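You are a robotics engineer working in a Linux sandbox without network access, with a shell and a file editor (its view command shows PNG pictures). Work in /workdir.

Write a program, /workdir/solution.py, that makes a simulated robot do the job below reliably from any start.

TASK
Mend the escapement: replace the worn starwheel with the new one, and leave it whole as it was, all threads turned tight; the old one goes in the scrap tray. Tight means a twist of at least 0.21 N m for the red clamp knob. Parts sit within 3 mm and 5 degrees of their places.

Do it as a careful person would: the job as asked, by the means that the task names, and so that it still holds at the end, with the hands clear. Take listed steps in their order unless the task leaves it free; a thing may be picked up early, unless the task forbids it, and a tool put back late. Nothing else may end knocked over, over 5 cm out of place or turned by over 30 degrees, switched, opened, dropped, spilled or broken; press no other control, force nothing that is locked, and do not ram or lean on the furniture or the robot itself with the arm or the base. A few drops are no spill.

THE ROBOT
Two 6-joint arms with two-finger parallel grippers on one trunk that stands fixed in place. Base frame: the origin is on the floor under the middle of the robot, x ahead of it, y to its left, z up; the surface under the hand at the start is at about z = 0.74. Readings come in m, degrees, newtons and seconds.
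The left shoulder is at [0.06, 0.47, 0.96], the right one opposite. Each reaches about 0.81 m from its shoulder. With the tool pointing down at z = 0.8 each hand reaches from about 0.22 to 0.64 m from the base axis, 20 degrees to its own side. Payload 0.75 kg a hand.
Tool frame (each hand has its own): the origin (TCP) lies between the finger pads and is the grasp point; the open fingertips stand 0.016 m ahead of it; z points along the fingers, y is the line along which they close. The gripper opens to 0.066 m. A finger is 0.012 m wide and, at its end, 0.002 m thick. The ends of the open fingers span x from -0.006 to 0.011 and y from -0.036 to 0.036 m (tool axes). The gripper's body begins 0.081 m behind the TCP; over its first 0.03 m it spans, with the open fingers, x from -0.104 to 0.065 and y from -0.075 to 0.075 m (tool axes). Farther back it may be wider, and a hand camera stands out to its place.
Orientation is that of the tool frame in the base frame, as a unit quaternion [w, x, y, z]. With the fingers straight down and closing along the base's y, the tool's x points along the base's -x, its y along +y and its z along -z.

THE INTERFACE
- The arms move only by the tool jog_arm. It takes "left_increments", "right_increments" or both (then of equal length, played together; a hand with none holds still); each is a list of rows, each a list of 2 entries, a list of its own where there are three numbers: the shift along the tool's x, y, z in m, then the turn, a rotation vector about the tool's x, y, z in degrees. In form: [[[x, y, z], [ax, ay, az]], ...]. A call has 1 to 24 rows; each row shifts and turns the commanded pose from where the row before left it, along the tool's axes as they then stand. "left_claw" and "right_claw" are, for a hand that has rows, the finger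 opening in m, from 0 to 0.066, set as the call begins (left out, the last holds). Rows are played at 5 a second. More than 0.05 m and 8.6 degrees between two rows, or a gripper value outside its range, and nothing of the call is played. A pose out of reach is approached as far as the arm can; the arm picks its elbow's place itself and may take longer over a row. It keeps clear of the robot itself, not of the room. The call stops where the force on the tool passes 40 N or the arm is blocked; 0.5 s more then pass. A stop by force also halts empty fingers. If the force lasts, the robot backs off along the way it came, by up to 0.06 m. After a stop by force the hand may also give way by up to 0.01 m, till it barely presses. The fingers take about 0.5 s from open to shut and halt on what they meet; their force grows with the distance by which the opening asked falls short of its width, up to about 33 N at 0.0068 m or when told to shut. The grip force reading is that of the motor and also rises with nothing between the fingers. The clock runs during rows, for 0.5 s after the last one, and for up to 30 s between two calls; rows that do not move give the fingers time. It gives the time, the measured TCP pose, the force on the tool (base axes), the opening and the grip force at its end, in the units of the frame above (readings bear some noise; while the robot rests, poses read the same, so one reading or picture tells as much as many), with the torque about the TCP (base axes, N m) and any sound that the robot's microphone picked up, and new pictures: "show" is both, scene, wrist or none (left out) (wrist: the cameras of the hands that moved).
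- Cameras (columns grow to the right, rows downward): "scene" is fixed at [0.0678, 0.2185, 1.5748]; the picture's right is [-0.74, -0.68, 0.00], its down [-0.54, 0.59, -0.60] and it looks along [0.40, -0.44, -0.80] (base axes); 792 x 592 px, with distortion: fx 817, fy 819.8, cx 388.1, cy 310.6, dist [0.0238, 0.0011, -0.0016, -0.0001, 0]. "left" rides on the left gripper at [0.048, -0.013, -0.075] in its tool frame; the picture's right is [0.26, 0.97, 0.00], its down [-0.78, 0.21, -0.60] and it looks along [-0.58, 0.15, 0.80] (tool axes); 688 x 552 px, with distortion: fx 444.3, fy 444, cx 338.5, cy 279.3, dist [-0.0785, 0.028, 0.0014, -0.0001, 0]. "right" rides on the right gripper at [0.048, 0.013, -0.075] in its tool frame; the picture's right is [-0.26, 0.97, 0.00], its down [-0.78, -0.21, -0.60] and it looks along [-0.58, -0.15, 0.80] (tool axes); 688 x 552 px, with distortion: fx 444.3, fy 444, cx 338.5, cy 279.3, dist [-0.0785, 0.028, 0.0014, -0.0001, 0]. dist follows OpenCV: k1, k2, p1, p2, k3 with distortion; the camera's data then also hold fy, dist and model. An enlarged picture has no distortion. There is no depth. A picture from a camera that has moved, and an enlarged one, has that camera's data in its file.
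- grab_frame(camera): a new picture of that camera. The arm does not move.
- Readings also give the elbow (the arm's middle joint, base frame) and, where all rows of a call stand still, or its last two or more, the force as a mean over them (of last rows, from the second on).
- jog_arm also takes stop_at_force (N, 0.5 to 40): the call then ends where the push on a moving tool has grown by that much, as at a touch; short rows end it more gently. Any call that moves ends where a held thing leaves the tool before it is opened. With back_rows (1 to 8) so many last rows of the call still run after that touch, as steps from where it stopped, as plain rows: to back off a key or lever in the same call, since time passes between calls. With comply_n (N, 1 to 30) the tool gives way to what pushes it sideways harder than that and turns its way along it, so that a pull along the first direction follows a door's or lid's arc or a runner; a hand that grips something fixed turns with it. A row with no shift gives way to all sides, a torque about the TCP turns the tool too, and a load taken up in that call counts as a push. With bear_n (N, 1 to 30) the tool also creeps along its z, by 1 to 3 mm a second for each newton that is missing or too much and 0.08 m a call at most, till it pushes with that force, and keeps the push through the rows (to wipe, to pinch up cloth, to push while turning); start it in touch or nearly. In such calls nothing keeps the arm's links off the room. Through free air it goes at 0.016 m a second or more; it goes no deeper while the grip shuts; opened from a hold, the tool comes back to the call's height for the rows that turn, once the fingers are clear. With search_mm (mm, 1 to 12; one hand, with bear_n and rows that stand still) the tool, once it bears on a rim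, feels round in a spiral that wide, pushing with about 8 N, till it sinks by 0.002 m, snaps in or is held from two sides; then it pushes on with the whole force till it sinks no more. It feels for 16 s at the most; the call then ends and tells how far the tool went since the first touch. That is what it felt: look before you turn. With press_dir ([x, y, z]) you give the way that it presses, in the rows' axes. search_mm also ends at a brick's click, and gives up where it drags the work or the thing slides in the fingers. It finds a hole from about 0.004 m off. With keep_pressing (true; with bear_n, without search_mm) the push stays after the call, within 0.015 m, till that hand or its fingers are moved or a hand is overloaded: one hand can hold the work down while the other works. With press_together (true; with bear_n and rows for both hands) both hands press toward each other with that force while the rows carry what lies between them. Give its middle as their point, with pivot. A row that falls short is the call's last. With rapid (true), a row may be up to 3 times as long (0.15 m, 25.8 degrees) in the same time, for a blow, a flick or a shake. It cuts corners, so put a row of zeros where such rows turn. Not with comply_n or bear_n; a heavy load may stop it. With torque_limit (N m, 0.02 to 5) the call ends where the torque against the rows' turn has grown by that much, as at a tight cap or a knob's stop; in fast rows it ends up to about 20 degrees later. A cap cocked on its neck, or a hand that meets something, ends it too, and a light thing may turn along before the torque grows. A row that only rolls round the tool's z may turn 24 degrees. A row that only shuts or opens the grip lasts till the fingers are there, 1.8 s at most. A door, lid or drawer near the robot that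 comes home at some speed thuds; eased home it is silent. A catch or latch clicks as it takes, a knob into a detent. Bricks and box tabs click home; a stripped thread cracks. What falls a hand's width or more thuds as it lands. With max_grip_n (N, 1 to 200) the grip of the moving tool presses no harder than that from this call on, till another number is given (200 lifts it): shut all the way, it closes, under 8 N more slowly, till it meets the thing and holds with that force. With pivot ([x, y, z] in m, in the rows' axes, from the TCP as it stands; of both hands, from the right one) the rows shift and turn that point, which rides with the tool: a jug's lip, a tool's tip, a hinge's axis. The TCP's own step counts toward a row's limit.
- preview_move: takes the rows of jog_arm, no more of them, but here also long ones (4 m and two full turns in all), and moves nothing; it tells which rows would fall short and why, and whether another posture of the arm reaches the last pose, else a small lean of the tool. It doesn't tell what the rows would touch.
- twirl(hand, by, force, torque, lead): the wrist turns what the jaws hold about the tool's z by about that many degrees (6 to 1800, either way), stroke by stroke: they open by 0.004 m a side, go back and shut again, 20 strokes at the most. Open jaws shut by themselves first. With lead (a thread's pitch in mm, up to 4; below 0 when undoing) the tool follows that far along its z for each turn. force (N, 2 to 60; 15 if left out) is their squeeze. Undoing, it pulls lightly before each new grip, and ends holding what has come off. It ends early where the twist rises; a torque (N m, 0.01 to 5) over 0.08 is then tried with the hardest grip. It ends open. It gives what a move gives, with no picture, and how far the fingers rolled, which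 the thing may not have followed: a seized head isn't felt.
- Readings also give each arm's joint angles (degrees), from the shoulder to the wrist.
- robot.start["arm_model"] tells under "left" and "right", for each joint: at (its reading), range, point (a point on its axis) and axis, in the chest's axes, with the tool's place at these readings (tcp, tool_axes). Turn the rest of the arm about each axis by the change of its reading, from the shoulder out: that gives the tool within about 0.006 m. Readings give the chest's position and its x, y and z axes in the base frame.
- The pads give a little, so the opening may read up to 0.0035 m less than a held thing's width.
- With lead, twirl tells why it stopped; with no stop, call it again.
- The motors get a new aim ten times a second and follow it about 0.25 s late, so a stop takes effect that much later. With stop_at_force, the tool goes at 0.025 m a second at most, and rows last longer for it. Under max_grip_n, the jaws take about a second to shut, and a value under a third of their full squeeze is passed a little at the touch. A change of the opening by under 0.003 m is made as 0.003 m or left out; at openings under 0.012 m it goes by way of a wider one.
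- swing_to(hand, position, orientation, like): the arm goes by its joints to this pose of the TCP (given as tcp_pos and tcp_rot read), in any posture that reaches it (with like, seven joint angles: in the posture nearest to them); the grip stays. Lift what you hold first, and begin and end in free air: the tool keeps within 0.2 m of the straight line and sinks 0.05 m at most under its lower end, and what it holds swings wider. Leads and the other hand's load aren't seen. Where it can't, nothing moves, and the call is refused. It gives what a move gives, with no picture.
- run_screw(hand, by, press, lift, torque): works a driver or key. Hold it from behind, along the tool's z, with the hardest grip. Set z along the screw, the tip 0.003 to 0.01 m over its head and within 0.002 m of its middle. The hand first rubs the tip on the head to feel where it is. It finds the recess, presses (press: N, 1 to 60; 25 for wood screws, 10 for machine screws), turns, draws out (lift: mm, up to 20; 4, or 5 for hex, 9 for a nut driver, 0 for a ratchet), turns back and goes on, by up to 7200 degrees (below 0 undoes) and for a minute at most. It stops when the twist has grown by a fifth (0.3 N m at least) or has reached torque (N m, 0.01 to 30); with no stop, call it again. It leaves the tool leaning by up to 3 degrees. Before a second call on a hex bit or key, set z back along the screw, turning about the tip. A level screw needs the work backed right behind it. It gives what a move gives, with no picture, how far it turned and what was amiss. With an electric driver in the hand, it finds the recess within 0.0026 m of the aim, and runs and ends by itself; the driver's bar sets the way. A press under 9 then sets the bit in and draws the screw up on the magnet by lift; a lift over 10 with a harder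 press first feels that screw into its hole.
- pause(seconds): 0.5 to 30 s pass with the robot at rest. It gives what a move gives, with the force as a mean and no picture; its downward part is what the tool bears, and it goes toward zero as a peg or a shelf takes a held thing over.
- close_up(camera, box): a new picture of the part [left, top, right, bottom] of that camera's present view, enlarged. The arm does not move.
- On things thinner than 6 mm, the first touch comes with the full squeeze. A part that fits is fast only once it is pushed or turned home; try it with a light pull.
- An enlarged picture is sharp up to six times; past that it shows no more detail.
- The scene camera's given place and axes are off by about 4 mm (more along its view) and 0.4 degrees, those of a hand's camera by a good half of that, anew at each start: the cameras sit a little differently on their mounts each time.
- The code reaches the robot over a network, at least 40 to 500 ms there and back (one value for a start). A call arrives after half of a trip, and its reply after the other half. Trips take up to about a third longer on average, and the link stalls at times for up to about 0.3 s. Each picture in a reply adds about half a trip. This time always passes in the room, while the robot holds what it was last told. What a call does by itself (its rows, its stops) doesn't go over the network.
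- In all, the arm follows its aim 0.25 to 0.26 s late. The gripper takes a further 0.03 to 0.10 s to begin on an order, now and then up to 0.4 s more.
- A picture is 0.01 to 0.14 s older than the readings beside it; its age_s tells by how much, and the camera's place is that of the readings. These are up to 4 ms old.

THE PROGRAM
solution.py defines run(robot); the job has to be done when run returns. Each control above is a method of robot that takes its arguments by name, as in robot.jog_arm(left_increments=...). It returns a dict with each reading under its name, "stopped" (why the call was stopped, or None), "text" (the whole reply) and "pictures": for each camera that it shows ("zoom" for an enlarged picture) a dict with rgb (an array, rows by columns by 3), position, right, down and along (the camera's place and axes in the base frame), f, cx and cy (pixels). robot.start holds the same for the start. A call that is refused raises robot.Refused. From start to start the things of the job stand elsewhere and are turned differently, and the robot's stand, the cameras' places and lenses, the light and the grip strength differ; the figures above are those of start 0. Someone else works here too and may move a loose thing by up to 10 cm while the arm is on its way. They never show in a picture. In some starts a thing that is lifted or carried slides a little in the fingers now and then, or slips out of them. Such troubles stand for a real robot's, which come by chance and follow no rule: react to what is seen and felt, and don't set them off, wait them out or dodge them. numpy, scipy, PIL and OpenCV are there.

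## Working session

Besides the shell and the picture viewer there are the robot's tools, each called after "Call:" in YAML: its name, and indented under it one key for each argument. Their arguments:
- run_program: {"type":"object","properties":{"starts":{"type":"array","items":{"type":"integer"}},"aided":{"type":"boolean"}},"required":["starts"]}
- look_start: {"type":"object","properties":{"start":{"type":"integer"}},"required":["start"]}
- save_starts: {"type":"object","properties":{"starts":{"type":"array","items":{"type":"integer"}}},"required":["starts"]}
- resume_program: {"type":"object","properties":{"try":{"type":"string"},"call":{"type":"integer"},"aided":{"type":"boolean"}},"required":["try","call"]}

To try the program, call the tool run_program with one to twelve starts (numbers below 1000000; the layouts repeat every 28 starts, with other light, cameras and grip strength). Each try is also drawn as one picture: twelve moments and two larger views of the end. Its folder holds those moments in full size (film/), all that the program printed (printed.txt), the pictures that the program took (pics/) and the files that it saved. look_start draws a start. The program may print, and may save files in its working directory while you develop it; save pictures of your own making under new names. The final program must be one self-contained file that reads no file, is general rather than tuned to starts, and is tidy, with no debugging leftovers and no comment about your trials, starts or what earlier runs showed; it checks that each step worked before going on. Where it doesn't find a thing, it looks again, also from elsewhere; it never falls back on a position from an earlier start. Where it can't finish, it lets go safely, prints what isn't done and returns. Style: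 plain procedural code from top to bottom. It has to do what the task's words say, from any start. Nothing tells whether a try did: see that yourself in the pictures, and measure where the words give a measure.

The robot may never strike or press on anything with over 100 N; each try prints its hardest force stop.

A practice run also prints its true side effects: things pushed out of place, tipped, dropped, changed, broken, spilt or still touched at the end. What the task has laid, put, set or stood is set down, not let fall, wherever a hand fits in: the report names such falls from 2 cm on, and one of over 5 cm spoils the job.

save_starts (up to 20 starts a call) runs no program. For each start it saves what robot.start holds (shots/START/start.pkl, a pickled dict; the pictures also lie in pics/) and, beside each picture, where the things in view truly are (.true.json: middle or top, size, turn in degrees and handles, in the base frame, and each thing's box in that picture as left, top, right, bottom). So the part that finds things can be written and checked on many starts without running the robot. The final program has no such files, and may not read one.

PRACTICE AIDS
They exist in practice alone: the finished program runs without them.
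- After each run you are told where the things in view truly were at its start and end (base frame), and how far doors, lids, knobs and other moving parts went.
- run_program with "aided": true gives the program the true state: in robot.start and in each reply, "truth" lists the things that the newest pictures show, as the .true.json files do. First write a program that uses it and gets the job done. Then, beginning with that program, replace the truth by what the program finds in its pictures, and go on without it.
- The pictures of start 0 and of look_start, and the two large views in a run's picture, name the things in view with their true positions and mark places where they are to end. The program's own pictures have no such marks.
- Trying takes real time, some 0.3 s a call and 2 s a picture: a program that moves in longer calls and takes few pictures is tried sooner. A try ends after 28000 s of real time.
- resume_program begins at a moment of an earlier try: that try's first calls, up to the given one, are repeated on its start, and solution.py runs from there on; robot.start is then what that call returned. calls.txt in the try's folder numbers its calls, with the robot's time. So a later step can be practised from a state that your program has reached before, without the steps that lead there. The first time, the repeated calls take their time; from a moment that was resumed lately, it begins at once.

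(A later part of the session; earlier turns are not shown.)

```bash
cd /workdir; cat src/a_geom* src/b_parts* src/c_vision*
```

```text
from itertools import chain

import numpy as np
import cv2
from scipy.spatial.transform import Rotation

MM = 0.001
DEG = np.pi / 180

# ---------------------------------------------------------------- poses


def pose_of(pos=(0, 0, 0), rot=np.eye(3)):
    T = np.eye(4)
    T[:3, :3], T[:3, 3] = rot, pos
    return T


def turn(axis, degrees):
    return pose_of(rot=Rotation.from_euler(axis, degrees, degrees=True).as_matrix())


def shift(x, y, z):
    return pose_of((x, y, z))


def inv(T):
    return pose_of(-T[:3, :3].T @ T[:3, 3], T[:3, :3].T)


def from_twist(v):
    return pose_of(v[:3], Rotation.from_rotvec(v[3:]).as_matrix())


def to_twist(T):
    return np.r_[T[:3, 3], Rotation.from_matrix(T[:3, :3]).as_rotvec()]


def carry(T, points):
    return np.asarray(points) @ T[:3, :3].T + T[:3, 3]


def spread(millimetres, degrees):
    return np.diag(np.r_[np.array(millimetres) * MM, np.array(degrees) * DEG] ** 2)


def unit(v):
    return v / (np.linalg.norm(v, axis=-1, keepdims=True) + 1e-12)


def raised(T, by):
    return shift(0, 0, by) @ T


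def turned(T, yaws):
    return [T @ turn('z', yaw) for yaw in yaws]


def yaw_of(T):
    return np.arctan2(T[..., 1, 0], T[..., 0, 0]) / DEG


def tilt_of(T):
    return np.arccos(T[..., 2, 2].clip(-1, 1)) / DEG


def wrapped(angle, period=360):
    return (angle + period / 2) % period - period / 2


def level(T, z):
    return shift(T[0, 3], T[1, 3], z) @ turn('z', yaw_of(T))

# ---------------------------------------------------------------- shapes


TONES = np.array([[-1 / 3, -1 / 3, -1 / 3], [1 / 3, 1 / 3, 1 / 3], [0.5, 0.5, -1], [1, -1, 0], [-1, 1, 0], [1, 0, -1]], np.float32)
PLAIN, DARK, LIGHT, YELLOW, RED, GREEN, ORANGE = range(-1, 6)
NEVER, NEAR, ALWAYS = range(3)


def circle(r, x=0.0, y=0.0, n=40):
    a = np.arange(n) * 2 * np.pi / n
    return np.c_[x + r * np.cos(a), y + r * np.sin(a)]


def box(a, b, cut=0.0, x=0.0, y=0.0):
    half = [(a, b - cut), (a - cut, b), (cut - a, b), (-a, b - cut)] if cut else [(a, b), (-a, b)]
    return np.vstack([half, -np.array(half)]) + (x, y)


def rim(outline, z, up, tone, pitch=2.0, crease=NEAR, flare=0.0):
    """Samples along a level outline (mm): point, tangent, the two faces' normals, tone, and whether it shows as a crease."""
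    rows = []
    for a, b in zip(outline, np.roll(outline, -1, 0)):
        t = unit(b - a)
        n = max(1, int(round(np.linalg.norm(b - a) / pitch)))
        for s in (np.arange(n) + 0.5) / n:
            rows.append([*(a + s * (b - a)) * MM, z * MM, *t, 0, 0, 0, up, *unit(np.array([t[1], -t[0], flare])), tone, crease])
    return rows


def walls(low, z0, high, z1):
    """Corners of two like outlines at two heights, and the normals of the walls between them."""
    A, B = np.c_[low, np.full(len(low), z0)] * MM, np.c_[high, np.full(len(high), z1)] * MM
    return A, B, unit(np.cross(unit(np.roll(A, -1, 0) - A), unit(B - A)))


def uprights(low, z0, high, z1, tone, pitch=2.0):
    A, B, N = walls(low, z0, high, z1)
    n = max(1, int(round((z1 - z0) / pitch)))
    return [[*(a + (k + 0.5) / n * (b - a)), *unit(b - a), *n1, *n2, tone, 0]
            for a, b, n1, n2 in zip(A, B, np.roll(N, 1, 0), N) if np.cross(n1, n2)[2] > 0 for k in range(n)]


def prism(outline, z0, z1, tone, pitch=2.0):
    return rim(outline, z1, 1, tone, pitch) + rim(outline, z0, -1, tone, pitch) + uprights(outline, z0, outline, z1, tone, pitch)


def solid(low, z0, z1, high=None):
    """The planes round a convex prism or frustum (mm), for telling what it hides."""
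    A, B, N = walls(low, z0, low if high is None else high, z1)
    return np.vstack([np.c_[N, (N * A).sum(1)], [0, 0, 1, z1 * MM], [0, 0, -1, -z0 * MM]])


def shape(edges, solids):
    return {'edges': np.array(edges, float), 'solids': solids}


def placed(body, T):
    E, R = body['edges'].copy(), T[:3, :3]
    E[:, :3] = carry(T, E[:, :3])
    for k in (3, 6, 9):
        E[:, k:k + 3] = E[:, k:k + 3] @ R.T
    return shape(E, [np.c_[p[:, :3] @ R.T, p[:, 3] + p[:, :3] @ R.T @ T[:3, 3]] for p in body['solids']])


def joined(*bodies):
    return shape(np.vstack([b['edges'] for b in bodies]), [s for b in bodies for s in b['solids']])


def fingers_shape(gap):
    edges, solids = [], []
    for side in (1, -1):
        def section(x0, x1, y0, y1):
            corners = np.array([(x1, y0), (x1, y1), (x0, y1), (x0, y0)]) + (0, gap / MM / 2)
            return corners if side > 0 else (corners * (1, -1))[::-1]
        tip, root = section(-1.15, 8.9, 0.1, 1.8), section(-17.05, 18.05, 4.4, 21)
        edges += rim(tip, 15.2, 1, DARK, 0.7, NEVER, 0.1) + uprights(root, -30, tip, 15.2, DARK, 1.5)
        solids += [solid(root, -30, 15.2, tip), solid(section(-32, 27, 5, 45), -75, -30, root), solid(section(0, 30, 6, 45), -75, -42)]
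    return shape(edges, solids)


def housing_shape():
    plate, block, shaft = box(55.05, 80.15), box(39.95, 62, 3.9), box(4, 4)
    edges = prism(plate, 0, 7.5, DARK, 3) + rim(block, 34, 1, PLAIN, 3) + uprights(block, 7.5, block, 34, PLAIN, 3)
    edges += rim(circle(28.95, n=60)[::-1], 34, 1, PLAIN, 3) + rim(shaft, 42, 1, PLAIN, 1.6) + uprights(shaft, 34, shaft, 42, PLAIN)
    solids = [solid(plate, 0, 7.5), solid(block, 7.5, 34), solid(shaft, 34, 42)]
    for side, top in ((1, 46.2), (-1, 54.3)):
        rail, peg = box(22.5, 2.33, 0, 62.5, 6.52 * side), circle(3, 0, 44.1 * side, 16)
        edges += rim(rail, 34.1, 1, PLAIN, 3) + uprights(peg, 34, peg, top - 1, PLAIN) + rim(circle(1.95, 0, 44.1 * side, 8), top, 1, PLAIN, flare=1)
        solids += [solid(rail, 18, 34.1), solid(peg[::2], 34, top - 1)]
    return shape(edges, solids)


def guard_shape():
    slab = box(24.95, 56, 4.95)
    edges = prism(slab, 0, 11, YELLOW, 2.5) + rim(circle(18.25)[::-1], 11, 1, YELLOW, 3, ALWAYS)
    for y in (-44.1, 44.1):
        edges += rim(circle(3.7, 0, y, 16)[::-1], 11, 1, YELLOW, 2, ALWAYS)
    return shape(edges, [solid(slab, 0, 11)])


def knob_shape():
    a = np.arange(60) * np.pi / 30
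    head, stem = (13.85 + 1.08 * np.cos(5 * a))[:, None] * np.c_[np.cos(a), np.sin(a)], circle(8, n=24)
    edges = rim(head, 23.9, 1, RED, 2, NEVER) + rim(head, 13.9, -1, RED) + uprights(head, 13.9, head, 23.9, RED)
    edges += rim(stem, 0, -1, RED) + uprights(stem, 0, stem, 13.9, RED)
    edges += rim(circle(6.2, n=24)[::-1], 25.2, 1, RED, 2, ALWAYS, 5) + rim(circle(3.36, n=16)[::-1], 25.2, 1, LIGHT, 2, ALWAYS, 5)
    return shape(edges, [solid(circle(12.85, n=15), 13.9, 23.9), solid(circle(8, n=12), 0, 13.9)])


def wheel_shape(tone, notch, radius=27.5, pitch=26.5):
    x = (radius ** 2 - notch ** 2 + pitch ** 2) / (2 * pitch)
    a, b = np.arccos(x / radius), np.arccos((x - pitch) / notch)
    s, t = np.linspace(-b, b - 2 * np.pi, 7), np.linspace(a, np.pi / 4 - a, 6)[1:]
    tooth = np.r_[np.c_[pitch + notch * np.cos(s), notch * np.sin(s)], radius * np.c_[np.cos(t), np.sin(t)]]
    teeth, hub = [tooth @ turn('z', 45 * k)[:2, :2].T for k in range(8)], circle(11.1, n=32)
    disc = np.vstack([tooth[:-1] for tooth in teeth])
    edges = rim(disc, 7.55, 1, tone, 5) + rim(disc, 0, -1, tone, 5) + rim(circle(10.83, n=32), 30, 1, PLAIN) + uprights(hub, 7.55, hub, 30, PLAIN)
    edges += rim(box(5, 5)[::-1], 30, 1, LIGHT, 1.25, ALWAYS, 5)
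    solids = [solid(np.r_[[[0, 0]], tooth[[6, 9, 11]]], 0, 7.55) for tooth in teeth]
    return shape(edges, solids + [solid(circle(pitch - notch, n=16), 0, 7.55), solid(hub[::2], 7.55, 30)])


def tray_shape():
    low, top = box(58, 47.9, 4.8), box(59.8, 49.9, 4.8)
    edges = rim(top, 26, 1, ORANGE, 4, NEVER) + rim(low, 0, -1, ORANGE, 4, NEVER) + uprights(low, 0, top, 26, ORANGE, 4)
    return shape(edges, [solid(low, 0, 26, top)])

# ---------------------------------------------------------------- pictures


NARROW, WIDE = (8, 5, 3, 2, 2), (14, 10, 6, 4, 3, 2, 2)


def project(pic, X):
    x, y = (X[:, :2] / np.maximum(X[:, 2:], 1e-3)).T
    k1, k2, p1, p2, k3 = pic.get('dist', np.zeros(5))
    r2 = np.minimum(x * x + y * y, 2.0)
    g = 1 + r2 * (k1 + r2 * (k2 + r2 * k3))
    u = x * g + 2 * p1 * x * y + p2 * (r2 + 2 * x * x)
    v = y * g + 2 * p2 * x * y + p1 * (r2 + 2 * y * y)
    return np.c_[pic['f'] * u + pic['cx'], pic.get('fy', pic['f']) * v + pic['cy']]


def rays(pic, uv):
    K = np.array([[pic['f'], 0, pic['cx']], [0, pic.get('fy', pic['f']), pic['cy']], [0, 0, 1.0]])
    xy = cv2.undistortPoints(np.asarray(uv, float).reshape(-1, 1, 2), K, np.asarray(pic.get('dist', np.zeros(5)), float))[:, 0]
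    return np.c_[xy, np.ones(len(xy))]


def stated_pose(pic):
    return pose_of(pic['position'], Rotation.from_matrix(np.array([pic['right'], pic['down'], pic['along']]).T).as_matrix())


def hidden(X, body, T, grow):
    """Which points (camera frame) lie behind a body that stands at T, grown by a margin."""
    eye, P = inv(T)[:3, 3], carry(inv(T), X)
    out = np.zeros(len(X), bool)
    for planes in body['solids']:
        room = planes[:, 3] + grow - planes[:, :3] @ eye
        rate = (P - eye) @ planes[:, :3].T
        s = room / np.where(np.abs(rate) < 1e-12, 1e-12, rate)
        out |= np.where(rate < 0, s, 0).max(1).clip(0) < np.where(rate >= 0, s, 1).min(1).clip(None, 1)
    return out


def seen_edges(pic, body, T, others, creases):
    """The body's edge samples that are in view: index, pixel, outward normal, tone, and whether the edge is sure to show."""
    E, R = body['edges'], T[:3, :3]
    X = carry(T, E[:, :3])
    n1, n2 = E[:, 6:9] @ R.T, E[:, 9:12] @ R.T
    f1, f2 = (n1 * X).sum(1) < 0, (n2 * X).sum(1) < 0
    k = np.flatnonzero(((f1 != f2) | (f1 & f2 & (E[:, 13] > 1 - creases))) & (X[:, 2] > 0.02))
    uv = project(pic, X[k])
    h, w = pic['rgb'].shape[:2]
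    k = k[(uv > 3).all(1) & (uv < (w - 4, h - 4)).all(1)]
    k = k[~hidden(X[k], body, T, -0.25 * MM)]
    for other, To, grow in others:
        k = k[~hidden(X[k], other, To, grow)]
    uv = project(pic, X[k])
    t = unit(project(pic, X[k] + 1e-4 * E[k, 3:6] @ R.T) - uv)
    n = np.c_[t[:, 1], -t[:, 0]]
    away = n2[k] + n1[k] * np.where(f1[k] != f2[k], 1, -(n1[k] * n2[k]).sum(1))[:, None]
    n *= np.where(((project(pic, X[k] + 1e-4 * away) - uv) * n).sum(1) < 0, -1, 1)[:, None]
    sure = (f1[k] != f2[k]) | (E[k, 13] == ALWAYS)
    return k, uv, n, np.where(sure, E[k, 12], PLAIN).astype(int), sure


def smooth(pic, sigma):
    if sigma not in pic:
        pic[sigma] = cv2.GaussianBlur(pic['rgb'].astype(np.float32), (0, 0), sigma)
    return pic[sigma]


def find_steps(pic, uv, n, tone, reach):
    """Along each normal, the offset (pixels) and strength of the best step in that edge's tone."""
    s = np.arange(-reach - 1.5, reach + 1.6, 0.5)
    at = (uv[:, None] + s[None, :, None] * n[:, None]).astype(np.float32)
    side = np.c_[n[:, 1], -n[:, 0]][:, None].astype(np.float32)
    strip = sum(cv2.remap(smooth(pic, 0.7), at + d * side, None, cv2.INTER_LINEAR, borderMode=cv2.BORDER_REPLICATE) for d in (-1, 0, 1)) / 3
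    step = strip[:, :-4] - strip[:, 4:]
    g = np.where(tone[:, None] < 0, np.abs(step.mean(2)), (step * TONES[tone][:, None]).sum(2))
    peak = (g[:, 1:-1] >= g[:, :-2]) & (g[:, 1:-1] > g[:, 2:]) & (g[:, 1:-1] > 3)
    s = s[3:-3]
    merit = np.where(peak, np.sqrt(g[:, 1:-1].clip(0)) * np.exp(-0.5 * (s / reach) ** 2), 0)
    j, i = merit.argmax(1), np.arange(len(uv))
    a, b, c = g[i, j], g[i, j + 1], g[i, j + 2]
    return s[j] + 0.25 * ((a - c) / np.minimum(a - 2 * b + c, -1e-6)).clip(-1, 1), np.where(merit[i, j] > 0, b, 0)


def fit(pic, body, T0, doubt, others=(), start=None, reaches=NARROW):
    """Pull a body's pose (camera frame) onto the picture's edges. doubt: the guess's covariance along and about the body's axes.
    Gives the pose, the doubt left, the share of the outline that was found and the number of samples that agree."""
    T, prior = T0 if start is None else start, np.linalg.inv(doubt)
    for reach in reaches:
        k, uv, n, tone, sure = seen_edges(pic, body, T, others, reach <= 3)
        if len(k) < 12:
            return {'pose': T0, 'doubt': doubt, 'share': 0.0, 'count': 0}
        offset, strength = find_steps(pic, uv, n, tone, reach)
        goal, P = uv + offset[:, None] * n, body['edges'][k, :3]
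        for cut in (1.5, 1.0, 0.7, 0.5):
            X = carry(T, P)
            miss = ((goal - project(pic, X)) * n).sum(1)
            g = (np.c_[n, -(n * X[:, :2]).sum(1) / X[:, 2]] * pic['f'] / X[:, 2:]) @ T[:3, :3]
            A = np.c_[g, np.cross(P, g)]
            w = np.minimum(strength / 15, 1) * (1 - np.minimum(np.abs(miss) / (cut * reach + 0.5), 1) ** 2) ** 2 / max(2, reach / 2) ** 2
            known = A.T @ (A * w[:, None]) + prior
            T = T @ from_twist(np.linalg.solve(known, A.T @ (w * miss) - prior @ to_twist(inv(T0) @ T)))
    good = (np.abs(miss) < 1.0) & (strength > 5)
    return {'pose': T, 'doubt': np.linalg.inv(known), 'share': good[sure].sum() / max(1, sure.sum()), 'count': int(good.sum())}


def sweep(pic, body, poses, others, span):
    """Try the body's outline in each pose at all shifts within span pixels; gives the shifted poses, the best first."""
    cell = int(np.clip(span / 12, 1, 3))
    m = int(span / cell) + 1
    img = cv2.resize(smooth(pic, 0.7 * cell), None, fx=1 / cell, fy=1 / cell, interpolation=cv2.INTER_AREA)
    grads = np.stack([cv2.Sobel(img, -1, 1, 0) @ TONES.T, cv2.Sobel(img, -1, 0, 1) @ TONES.T], -1) / 8
    grads = np.pad(grads.transpose(2, 0, 1, 3), ((0, 0), (m, m + 1), (m, m + 1), (0, 0)))
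    found = []
    for T in poses:
        k, uv, n, tone, _ = seen_edges(pic, body, T, others, False)
        score = np.zeros((2 * m + 1, 2 * m + 1))
        for (u, v), normal, t in zip((uv / cell).astype(int), n, tone):
            step = np.tanh(-(grads[max(t, 0), v:v + 2 * m + 1, u:u + 2 * m + 1] @ normal) / 8)
            score += step if t != PLAIN else 0.5 * np.abs(step)
        if len(k):
            move = (np.array(np.unravel_index(score.argmax(), score.shape))[::-1] - m) * cell
            a, b = unit(rays(pic, [uv.mean(0), uv.mean(0) + move]))
            T = from_twist(np.r_[0, 0, 0, np.cross(a, b)]) @ T
        found.append((-score.max() / np.sqrt(len(k) + 1), T))
    return [T for _, T in sorted(found, key=lambda item: item[0])]


def colours(pic):
    """Hue, saturation and brightness, with the picture's greys made neutral and 1 bright."""
    if 'hsv' not in pic:
        greys = smooth(pic, 0.7)[::6, ::6].reshape(-1, 3)
        greys = greys[(greys.min(1) > 0.7 * greys.max(1)) & (greys.max(1) > 70) & (greys.max(1) < 245)]
        white = np.median(greys, 0) if len(greys) > 200 else np.full(3, 130)
        pic['hsv'] = cv2.cvtColor((smooth(pic, 0.7) / white).astype(np.float32), cv2.COLOR_RGB2HSV)
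    return pic['hsv']


def patches(pic, C, hue, z):
    """Where patches of a hue lie if they are at the height z, and their areas (square metres)."""
    h, s, v = cv2.split(colours(pic))
    mask = (((h - hue[0]) % 360 < hue[1] - hue[0]) & (s > hue[2]) & (v > 0.15)).astype(np.uint8)
    mask = cv2.morphologyEx(cv2.morphologyEx(mask, cv2.MORPH_OPEN, np.ones((3, 3))), cv2.MORPH_CLOSE, np.ones((7, 7)))
    _, _, stats, middles = cv2.connectedComponentsWithStats(mask)
    found = []
    for pixels, middle in zip(stats[1:, 4], middles[1:]):
        ray = C[:3, :3] @ rays(pic, middle)[0]
        depth = (z - C[2, 3]) / min(ray[2], -1e-6)
        if pixels > 25 and 0 < depth < 2:
            found.append((C[:3, 3] + depth * ray, pixels * (depth / pic['f']) ** 2))
    return found
```

```bash
cd /workdir; cat src/d_arm.py src/e_look.py src/dev_hooks.py
```

```text
# ---------------------------------------------------------------- arms


JOINTS = [0, 1, 3, 4, 5, 6]
DOWN = pose_of(rot=np.diag([-1.0, 1.0, -1.0]))
STILL = [[0, 0, 0], [0, 0, 0]]
OPEN = 0.066
REACH = 0.596


class Setback(Exception):
    """A step went wrong in a way that a fresh look and another try may mend."""


def make_arm(robot, hand):
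    start, model = robot.start, robot.start['arm_model'][hand]
    chest = pose_of(start['chest position'], np.array(start['chest axes']).T)
    arm = {'robot': robot, 'hand': hand, 'side': 1 if hand == 'left' else -1, 'load': None, 'slipped': False, 'parked': False,
           'at': np.array(model['at'])[JOINTS] * DEG, 'range': np.array(model['range'])[JOINTS] * DEG,
           'point': carry(chest, np.array(model['point'])[JOINTS]), 'axis': unit(np.array(model['axis'])[JOINTS] @ chest[:3, :3].T),
           'home': chest @ pose_of(model['tcp'], Rotation.from_matrix(np.array(model['tool_axes']).T).as_matrix()),
           'error': np.zeros(9), 'error_doubt': np.diag(np.r_[np.array([0.8, 1, 1.5, 2.5, 2.5, 2.5]) * DEG, [7 * MM] * 2, 4 * MM] ** 2),
           'band': np.c_[[0, -0.8, 0.4, 0, -0.2, 0], [0.16, 0.85, 0.15, 0.12, 0.08, 0.05]] * DEG,
           'band_doubt': np.array([np.diag([0.5, h]) * DEG ** 2 for h in (0.005, 0.1, 0.01, 0.003, 0.003, 0.001)]),
           'mount_doubt': spread([2.3] * 3, [0.23] * 3)}
    take_reading(arm, start)
    arm['aim'] = forward(arm, arm['q'])[0]
    arm['mount'] = inv(arm['aim']) @ stated_pose(arm['pic'])
    arm['stated_mount'] = arm['mount']  # DEV
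    return arm


def forward(arm, q):
    T, axes, points = np.eye(4), [], []
    for axis, point, angle in zip(arm['axis'], arm['point'], q - arm['at']):
        axes.append(T[:3, :3] @ axis)
        points.append(carry(T, point))
        R = cv2.Rodrigues(axis * angle)[0]
        T = T @ pose_of(point - R @ point, R)
    T = T @ arm['home']
    return T, np.vstack([np.cross(axes, T[:3, 3] - np.array(points)).T, np.transpose(axes)])


def way_to(T, goal):
    return np.r_[goal[:3, 3] - T[:3, 3], cv2.Rodrigues(goal[:3, :3] @ T[:3, :3].T)[0][:, 0]]


def tool(arm, q=None):
    """Where the tool truly is: the readings with the errors that the camera has shown."""
    return shift(*arm['error'][6:]) @ forward(arm, (arm['q'] if q is None else q) + arm['error'][:6])[0]


def camera(arm):
    return tool(arm) @ arm['mount']


def joints_for(arm, goal, q):
    goal, q = shift(*-arm['error'][6:]) @ goal, q + arm['error'][:6]
    for _ in range(40):
        T, J = forward(arm, q)
        step = np.linalg.solve(J.T @ J + 2e-5 * np.eye(6), J.T @ way_to(T, goal))
        q = q + step * min(1, 0.4 / (np.abs(step).max() + 1e-12))
        q[2] = max(q[2], 8 * DEG)
        if np.abs(step).max() < 2e-5:
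            break
    return q - arm['error'][:6]


def posture_for(arm, goal):
    q = joints_for(arm, goal, np.r_[arm['q'][:5], 0])
    q[5] = (q[5] + np.pi) % (2 * np.pi) - np.pi
    return q


def take_reading(arm, reply):
    hand = arm['hand']
    q = np.array(reply[hand + '_joint angles'])[JOINTS] * DEG
    T, J = forward(arm, q)
    arm['q'] = q + np.linalg.pinv(J[:3]) @ (reply[hand + '_tcp_pos'] - T[:3, 3])
    arm['gap'], arm['reply'] = reply[hand + '_finger_gap'], reply
    arm['pic'] = dict(reply['pictures'][hand]) if hand in reply.get('pictures', {}) else None


def picture(arm):
    if arm['pic'] is None:
        play(arm, [], still=1, show='wrist')
    return arm['pic']


def play(arm, aims, claw=None, still=0, show='none', **options):
    """Send commanded poses as rows. False if the robot stopped the call."""
    rows, T = [], arm['aim']
    for aim in aims:
        v = to_twist(inv(T) @ aim)
        roll_only = np.abs(v[:5]).max() < 1e-6
        n = int(max(np.linalg.norm(v[:3]) / 0.048, np.linalg.norm(v[3:]) / ((23.9 if roll_only else 8.4) * DEG))) + 1
        for k in range(n):
            step = to_twist(inv(from_twist(v * k / n)) @ from_twist(v * (k + 1) / n)).round(7)
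            rows.append([step[:3].tolist(), (step[3:] / DEG).tolist()])
        T = aim
    rows += [STILL] * still
    if claw is not None:
        options[arm['hand'] + '_claw'] = float(claw)
    for k in range(0, len(rows), 24):
        reply = arm['robot'].jog_arm(**{arm['hand'] + '_increments': rows[k:k + 24]}, show=show if k + 24 >= len(rows) else 'none', **options)
        take_reading(arm, reply)
        arm['dev_aim'] = T if k + 24 >= len(rows) else None  # DEV
        remark(arm)  # DEV
        if reply['stopped']:
            arm['aim'] = forward(arm, arm['q'])[0]
            arm['band_doubt'][:, 0, 0] += DEG ** 2
            if 'left the tool' in reply['stopped']:
                arm['slipped'] = True
                raise Setback(f"something slipped out of the {arm['hand']} hand")
            return False
    arm['aim'] = T
    return True


def move(arm, goal, pace=0.03, free=True, wiggle=0, **options):
    """Straight to a true pose. Each joint is ordered past its goal by its friction band, which free moves keep learning.
    A wiggle (degrees of roll) at the end brings the arm to rest nearer to its order."""
    start, end = tool(arm), posture_for(arm, goal)
    roll = np.clip(end[5], -172 * DEG, 172 * DEG) - arm['q'][5]
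    way = way_to(start, tool(arm, np.r_[end[:5], arm['q'][5]]))
    n = int(max(np.linalg.norm(way[:3]) / pace, np.linalg.norm(way_to(start, goal)[3:]) / (7 * DEG), (abs(roll) - np.linalg.norm(way[3:])) / (7 * DEG))) + 1
    qs = [arm['q']]
    for k in range(1, n + 1):
        qs.append(joints_for(arm, pose_of(start[:3, 3] + way[:3] * k / n, cv2.Rodrigues(way[3:] * k / n)[0] @ start[:3, :3]), qs[-1]))
    qs = np.array(qs)
    qs[:, 5] += np.linspace(0, roll, n + 1)
    sides = np.sign(np.diff(qs, axis=0)) * (np.abs(np.diff(qs, axis=0)) > 0.03 * DEG / n)
    aims = [forward(arm, q)[0] for q in qs[1:] + arm['band'][:, 0] + sides * arm['band'][:, 1]]
    done = play(arm, aims + turned(aims[-1], [wiggle, -wiggle, wiggle, 0] if wiggle else []), **options)
    far = np.linalg.norm(way[:3]) + 0.05 * abs(roll)
    arm['error_doubt'] += np.diag(np.r_[[1.5 * DEG] * 6, [8 * MM] * 3] ** 2) * far ** 2
    if done and free:
        arm['band_doubt'] += np.diag([(0.015 * DEG) ** 2 + (3 * DEG * far) ** 2, (0.003 * DEG) ** 2 + (0.3 * DEG * far) ** 2])
        for j in np.flatnonzero(sides[-1]):
            h, P = np.array([1, sides[-1, j]]), arm['band_doubt'][j]
            gain = P @ h / (h @ P @ h + ((0.06, 0.15, 0.2, 0.08, 0.12, 0.1)[j] * (1 if wiggle else 2) * DEG + 2 * DEG * far) ** 2)
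            arm['band'][j] += gain * (qs[-1, j] - arm['q'][j])
            arm['band_doubt'][j] = P - np.outer(gain, h @ P)
        arm['band'][:, 1] = arm['band'][:, 1].clip(0, 1.6 * DEG)
    return done


def settle(arm, goal, within=1.2 * MM, tries=4, **options):
    for _ in range(tries):
        move(arm, goal, wiggle=1.5, **options)
        miss = way_to(tool(arm), goal)
        note('      miss', miss[:3] / MM, miss[3:] / DEG)  # DEV
        if np.linalg.norm(miss[:3] * (1, 1, 0.4)) < within:
            return True
    return False


def grip(arm, gap, **options):
    play(arm, [], claw=gap, still=3, **options)


def hand_pose(point, yaw, lean=0.0):
    """The tool at a point, its camera looking along yaw, its fingers leaning that way."""
    return shift(*point) @ turn('z', yaw) @ turn('y', -lean) @ DOWN


def bearing(arm, point):
    d = point - arm['point'][1]
    return np.arctan2(d[..., 1], d[..., 0]) / DEG


def strain(arm, T):
    """How awkward tool poses are for an arm; infinite where they, or the air above them, are out of reach."""
    wrist = T[..., :3, 3] - 0.2 * T[..., :3, 2] - arm['error'][6:] - arm['point'][1]
    far = np.maximum(np.linalg.norm(wrist, axis=-1), np.linalg.norm(wrist + (0, 0, 0.035), axis=-1))
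    twist, tilt = np.abs(wrapped(yaw_of(T @ DOWN) - bearing(arm, T[..., :3, 3]))), tilt_of(T @ DOWN)
    return np.where((far > REACH) | (twist > 150) | (tilt > 52), np.inf, twist / 30 + (far - 0.57).clip(0) * 150 + tilt / 8)


def roll_of(arm):
    return arm['q'][5] * forward(arm, arm['q'])[1][5, 5] / DEG


def roll(arm, to, pace=23, **options):
    """Turn the last joint alone, counter-clockwise from above as the angle grows."""
    by = to - roll_of(arm)
    return play(arm, turned(arm['aim'], np.linspace(0, -by, int(abs(by) / pace) + 2)[1:]), **options)


def relax(arm):
    """Stop pushing: order each joint to where it is."""
    play(arm, [forward(arm, arm['q'] + arm['band'][:, 0])[0]])

# ---------------------------------------------------------------- sighting things


TABLE, TRAY_FLOOR = 0.74, 0.744
HOUSING, KNOB, GUARD, WORN, NEW, TRAY = 'housing', 'red clamp knob', 'yellow guard', 'worn starwheel', 'new starwheel', 'scrap tray'
SEATED, ON_TABLE, IN_TRAY, ASTRAY = 'on the housing', 'on the table', 'in the tray', 'astray'
WHEEL = {'size': (0.028, 0.028, 0.030), 'area': 2e-3, 'period': 90, 'twins': (0, 45),
         'seat': shift(0, 0, 0.026), 'entry': 0.016, 'hold': (0.003, 0.008, 0.018), 'width': 0.022}
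PARTS = {
    HOUSING: {'body': housing_shape(), 'size': (0.058, 0.082, 0.055)},
    KNOB: {'body': knob_shape(), 'size': (0.015, 0.015, 0.025), 'hue': (-12, 9, 0.5), 'area': 7e-4, 'period': 72, 'twins': (0, 24, 48),
           'seat': shift(0, -0.0441, 0.045), 'entry': 0.0093, 'hold': (0, 0.0047, 0.0188), 'width': 0.028},
    GUARD: {'body': guard_shape(), 'size': (0.025, 0.056, 0.011), 'hue': (37, 54, 0.58), 'area': 4.5e-3, 'period': 180, 'twins': (0,),
            'seat': shift(0, 0, 0.034), 'entry': 0.0203, 'hold': (-0.005, 0.012, 0.0055), 'width': 0.050},
    WORN: {**WHEEL, 'body': wheel_shape(PLAIN, 5), 'hue': (20, 38, 0.33)},
    NEW: {**WHEEL, 'body': wheel_shape(GREEN, 4.17), 'hue': (120, 152, 0.38)},
    TRAY: {'body': tray_shape(), 'size': (0.060, 0.050, 0.028), 'hue': (11, 24, 0.55), 'area': 1.2e-2, 'period': 180, 'twins': (0,)}}


def seat_of(job, name):
    return job['at'][HOUSING] @ PARTS[name]['seat']


def seated(job):
    return [name for name, place in job['place'].items() if place == SEATED]


def screens(job, C, but, arm=None):
    """What may stand between a camera and a thing: the other things, and the hand's own fingers and load."""
    others = [(PARTS[name]['body'], inv(C) @ T, 0.3 * MM) for name, T in job['at'].items() if name not in (TRAY, *but)]
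    if arm:
        others.append((fingers_shape(arm['gap']), inv(arm['mount']), 1 * MM))
        if arm['load'] and arm['load'] not in but:
            others.append((PARTS[arm['load']]['body'], inv(arm['mount']) @ arm['hold'], 1.5 * MM))
    return others


def calibrate(arm):
    """The camera's true place on the hand, from where it sees the fingers."""
    pic, body, T0 = picture(arm), fingers_shape(arm['gap']), inv(arm['mount'])
    first = arm['mount_doubt'][0, 0] > (2 * MM) ** 2
    seen = fit(pic, body, T0, arm['mount_doubt'], start=sweep(pic, body, [T0], (), 24)[0] if first else None)
    note('   mount', arm['hand'], tw(arm['stated_mount'] @ seen['pose']), seen['share'], seen['count'])  # DEV
    if seen['share'] > 0.55:
        arm['mount'], arm['mount_doubt'] = inv(seen['pose']), seen['doubt'] + spread([0.3] * 3, [0.02] * 3)


def sensitivity(arm, W):
    """How the arm's errors show in the pose at which its camera sees a thing at W."""
    J = np.c_[forward(arm, arm['q'] + arm['error'][:6])[1], np.eye(6)[:, :3]]
    return -np.vstack([W[:3, :3].T @ (J[:3] + np.cross(J[3:].T, W[:3, 3] - tool(arm)[:3, 3]).T), W[:3, :3].T @ J[3:]])


def arm_doubt(arm, W):
    H = sensitivity(arm, W)
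    return H @ arm['error_doubt'] @ H.T


def learn(arm, W, doubt, seen):
    """Put the arm's errors right by a sighting of a thing that was expected at W."""
    gain = arm['error_doubt'] @ sensitivity(arm, W).T @ np.linalg.inv(doubt)
    for _ in range(2):
        arm['error'] += gain @ to_twist(inv(W) @ camera(arm) @ seen['pose'])
    arm['error_doubt'] = arm['error_doubt'] - gain @ (doubt - seen['doubt']) @ gain.T


def pixels(pic, T, length):
    return min(110, length * pic['f'] / max(T[2, 3], 0.08))


def whole_shape(job):
    return joined(PARTS[HOUSING]['body'], *[placed(PARTS[name]['body'], PARTS[name]['seat']) for name in seated(job)])


def sight_housing(job, arm):
    """The housing is fixed to the table, so each sight of it tells where the hand truly is."""
    W, pic, C = job['at'][HOUSING], picture(arm), camera(arm)
    arm['error_doubt'] += np.diag(np.r_[[0.1 * DEG] * 6, [0.3 * MM] * 3] ** 2)
    body, T0, doubt, wider = PARTS[HOUSING]['body'], inv(C) @ W, arm_doubt(arm, W) + spread([0.02] * 3, [0.02] * 3), 1
    seen = fit(pic, body, T0, doubt, screens(job, C, [HOUSING], arm))
    if seen['share'] < 0.7:
        whole, others = whole_shape(job), screens(job, C, [HOUSING, *seated(job)], arm)
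        span = pixels(pic, T0, 0.005 + 3 * np.sqrt(np.trace(doubt[:2, :2])))
        rough = fit(pic, whole, T0, 4 * doubt, others, sweep(pic, whole, turned(T0, (-4, 0, 4)), others, span)[0], WIDE)['pose']
        again = fit(pic, body, T0, 4 * doubt, screens(job, W @ inv(rough), [HOUSING], arm), rough)
        if again['count'] > seen['count']:
            seen, wider = again, 4
    good = seen['share'] > 0.5 and seen['count'] > 35
    log(arm, HOUSING, seen, tw(inv(T0) @ seen['pose']), good)  # DEV
    if good:
        arm['error_doubt'] *= wider
        learn(arm, W, wider * doubt, seen)
    return good


def fit_part(pic, name, T0, doubt, others, span=0):
    """The best fit of a part near a pose, in any of the turns that look nearly alike; a span (m) widens the search."""
    part, starts = PARTS[name], turned(T0, PARTS[name]['twins'])
    if span:
        starts = [sweep(pic, part['body'], turned(T, (-12, -6, 0, 6, 12)), others, pixels(pic, T0, span))[0] for T in starts]
    fits = [fit(pic, part['body'], T0 @ turn('z', twin), doubt, others, start, WIDE if span else NARROW) for twin, start in zip(part['twins'], starts)]
    return max(fits, key=lambda seen: seen['count'])


def sight(job, arm, name):
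    """Find a standing part in the hand camera's picture, near where it was. What stands level also tells how the hand leans."""
    pic, C, W, place = picture(arm), camera(arm), job['at'][name], job['place'][name]
    own = {SEATED: spread([0.7, 0.7, 2], [0.3, 0.3, 20 if name == KNOB else 2]), ASTRAY: spread([4] * 3, [5] * 3)}.get(place, spread([8, 8, 0.3], [0.3, 0.3, 10]))
    others, doubt = screens(job, C, [name], arm), arm_doubt(arm, W) + own
    seen = fit_part(pic, name, inv(C) @ W, doubt, others)
    if seen['share'] < 0.7 and (place != SEATED or name == KNOB):
        seen = max(seen, fit_part(pic, name, inv(C) @ W, doubt, others, 0.005 if place == SEATED else 0.025), key=lambda s: s['count'])
    good = seen['share'] > 0.55 and seen['count'] > 30
    log(arm, name, seen, tw(inv(W) @ C @ seen['pose']), good)  # DEV
    if good and place in (ON_TABLE, IN_TRAY):
        learn(arm, level(C @ seen['pose'], W[2, 3]), doubt, seen)
        job['at'][name] = level(camera(arm) @ seen['pose'], W[2, 3])
    elif good and (place == ASTRAY or name == KNOB):
        T = C @ seen['pose']
        job['at'][name] = T if place == ASTRAY else level(T, T[2, 3])
    return good


def sight_load(job, arm):
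    """How the held part sits in the fingers."""
    name, pic, T0 = arm['load'], picture(arm), inv(arm['mount']) @ arm['hold']
    others, doubt = screens(job, camera(arm), [name], arm), spread([2, 2, 2], [2, 2, 4])
    seen = fit(pic, PARTS[name]['body'], T0, doubt, others)
    if seen['share'] < 0.7:
        seen = max(seen, fit_part(pic, name, T0, 9 * doubt, others, 0.009), key=lambda s: s['count'])
    good = seen['share'] > 0.5 and seen['count'] > 30
    log(arm, 'held ' + name, seen, tw(inv(T0) @ seen['pose']), good)  # DEV
    if good:
        arm['hold'] = arm['mount'] @ seen['pose']
    return good

import pickle
np.set_printoptions(precision=2, suppress=True, linewidth=200, legacy='1.25')
LOG, CALLS, COUNT = [], [], [0]
def note(*a): print(*[round(float(x), 3) if isinstance(x, float) else x for x in a])
def remark(arm):
    r = arm['reply']; h = arm['hand']
    CALLS.append({'hand': h, 'time': r['time'], 'q': arm['q'].copy(), 'aim': arm.get('dev_aim'), 'force': r[h + '_force'], 'torque': r[h + '_wrist_torque'], 'gap': arm['gap'], 'load': arm['load'], 'stopped': r['stopped'], 'truth': r.get('truth')})
    extra = [l for l in r['text'].split('\n') if l and not l.startswith(('left', 'right', 'chest', 'time', 'picture', 'Picture', 'stopped', 'truth'))]
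    if extra or r['stopped']: print('   !!', r['time'], h, r['stopped'], extra)
def tw(T):
    v = to_twist(T); return np.round(np.r_[v[:3] * 1000, np.degrees(v[3:])], 2)
def say(arm, tag):
    r = arm['reply']; h = arm['hand']
    print(tag, 't', r['time'], 'tool', tool(arm)[:3, 3] * 1000, 'J', r[h + '_joint angles'], 'F', r[h + '_force'], r[h + '_wrist_torque'], 'gap', r[h + '_finger_gap'], r[h + '_grip_force'])
def log(arm, name, seen, change, good):
    print('   see', arm['reply']['time'], name, change, round(seen['share'], 2), seen['count'], '' if good else 'BAD')
    LOG.append({'hand': arm['hand'], 'time': arm['reply']['time'], 'name': name, 'seen': seen, 'q': arm['q'].copy(), 'gap': arm['gap'], 'mount': arm['mount'].copy(), 'good': good,
                'position': list(arm['pic']['position']), 'age': arm['pic']['age_s'], 'load': arm['load'], 'hold': arm.get('hold'), 'at': dict(JOB['at']), 'camera': camera(arm)})
class Counted:
    def __init__(self, robot): self.robot, self.start, self.Refused = robot, robot.start, robot.Refused
    def __getattr__(self, name):
        def call(**k):
            COUNT[0] += 1
            return getattr(self.robot, name)(**k)
        return call
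def begin(job):
    global JOB
    JOB = job
    job['robot'] = Counted(job['robot'])
    for arm in job['arms']: arm['robot'] = job['robot']
def state_of(job):
    s = {k: v for k, v in job.items() if k not in ('robot', 'arms')}
    s['arms'] = [{k: v for k, v in a.items() if k not in ('robot', 'pic', 'reply')} for a in job['arms']]
    return s
def check(job, tag):
    print('=====', tag, 'call', COUNT[0], ' '.join(f"{n.split()[0]}:{T[0,3]*1000:.0f},{T[1,3]*1000:.0f},{T[2,3]*1000:.0f},{yaw_of(T):.0f}" for n, T in job['at'].items()))
    pickle.dump(state_of(job), open(f'state_{COUNT[0]}.pkl', 'wb'))
    finish(job)
def finish(job):
    pickle.dump({'log': LOG, 'calls': CALLS, 'state': state_of(job)}, open('log.pkl', 'wb'))
def zoom(job, arm, P, half):
    pic = picture(arm); u, v = project(pic, carry(inv(camera(arm)), [P]))[0]
    u = int(np.clip(u, half * 1.25, 688 - half * 1.25)); v = int(np.clip(v, half, 552 - half))
    job['robot'].close_up(camera=arm['hand'], box=[int(u - half * 1.25), v - half, int(u + half * 1.25), v + half])
```

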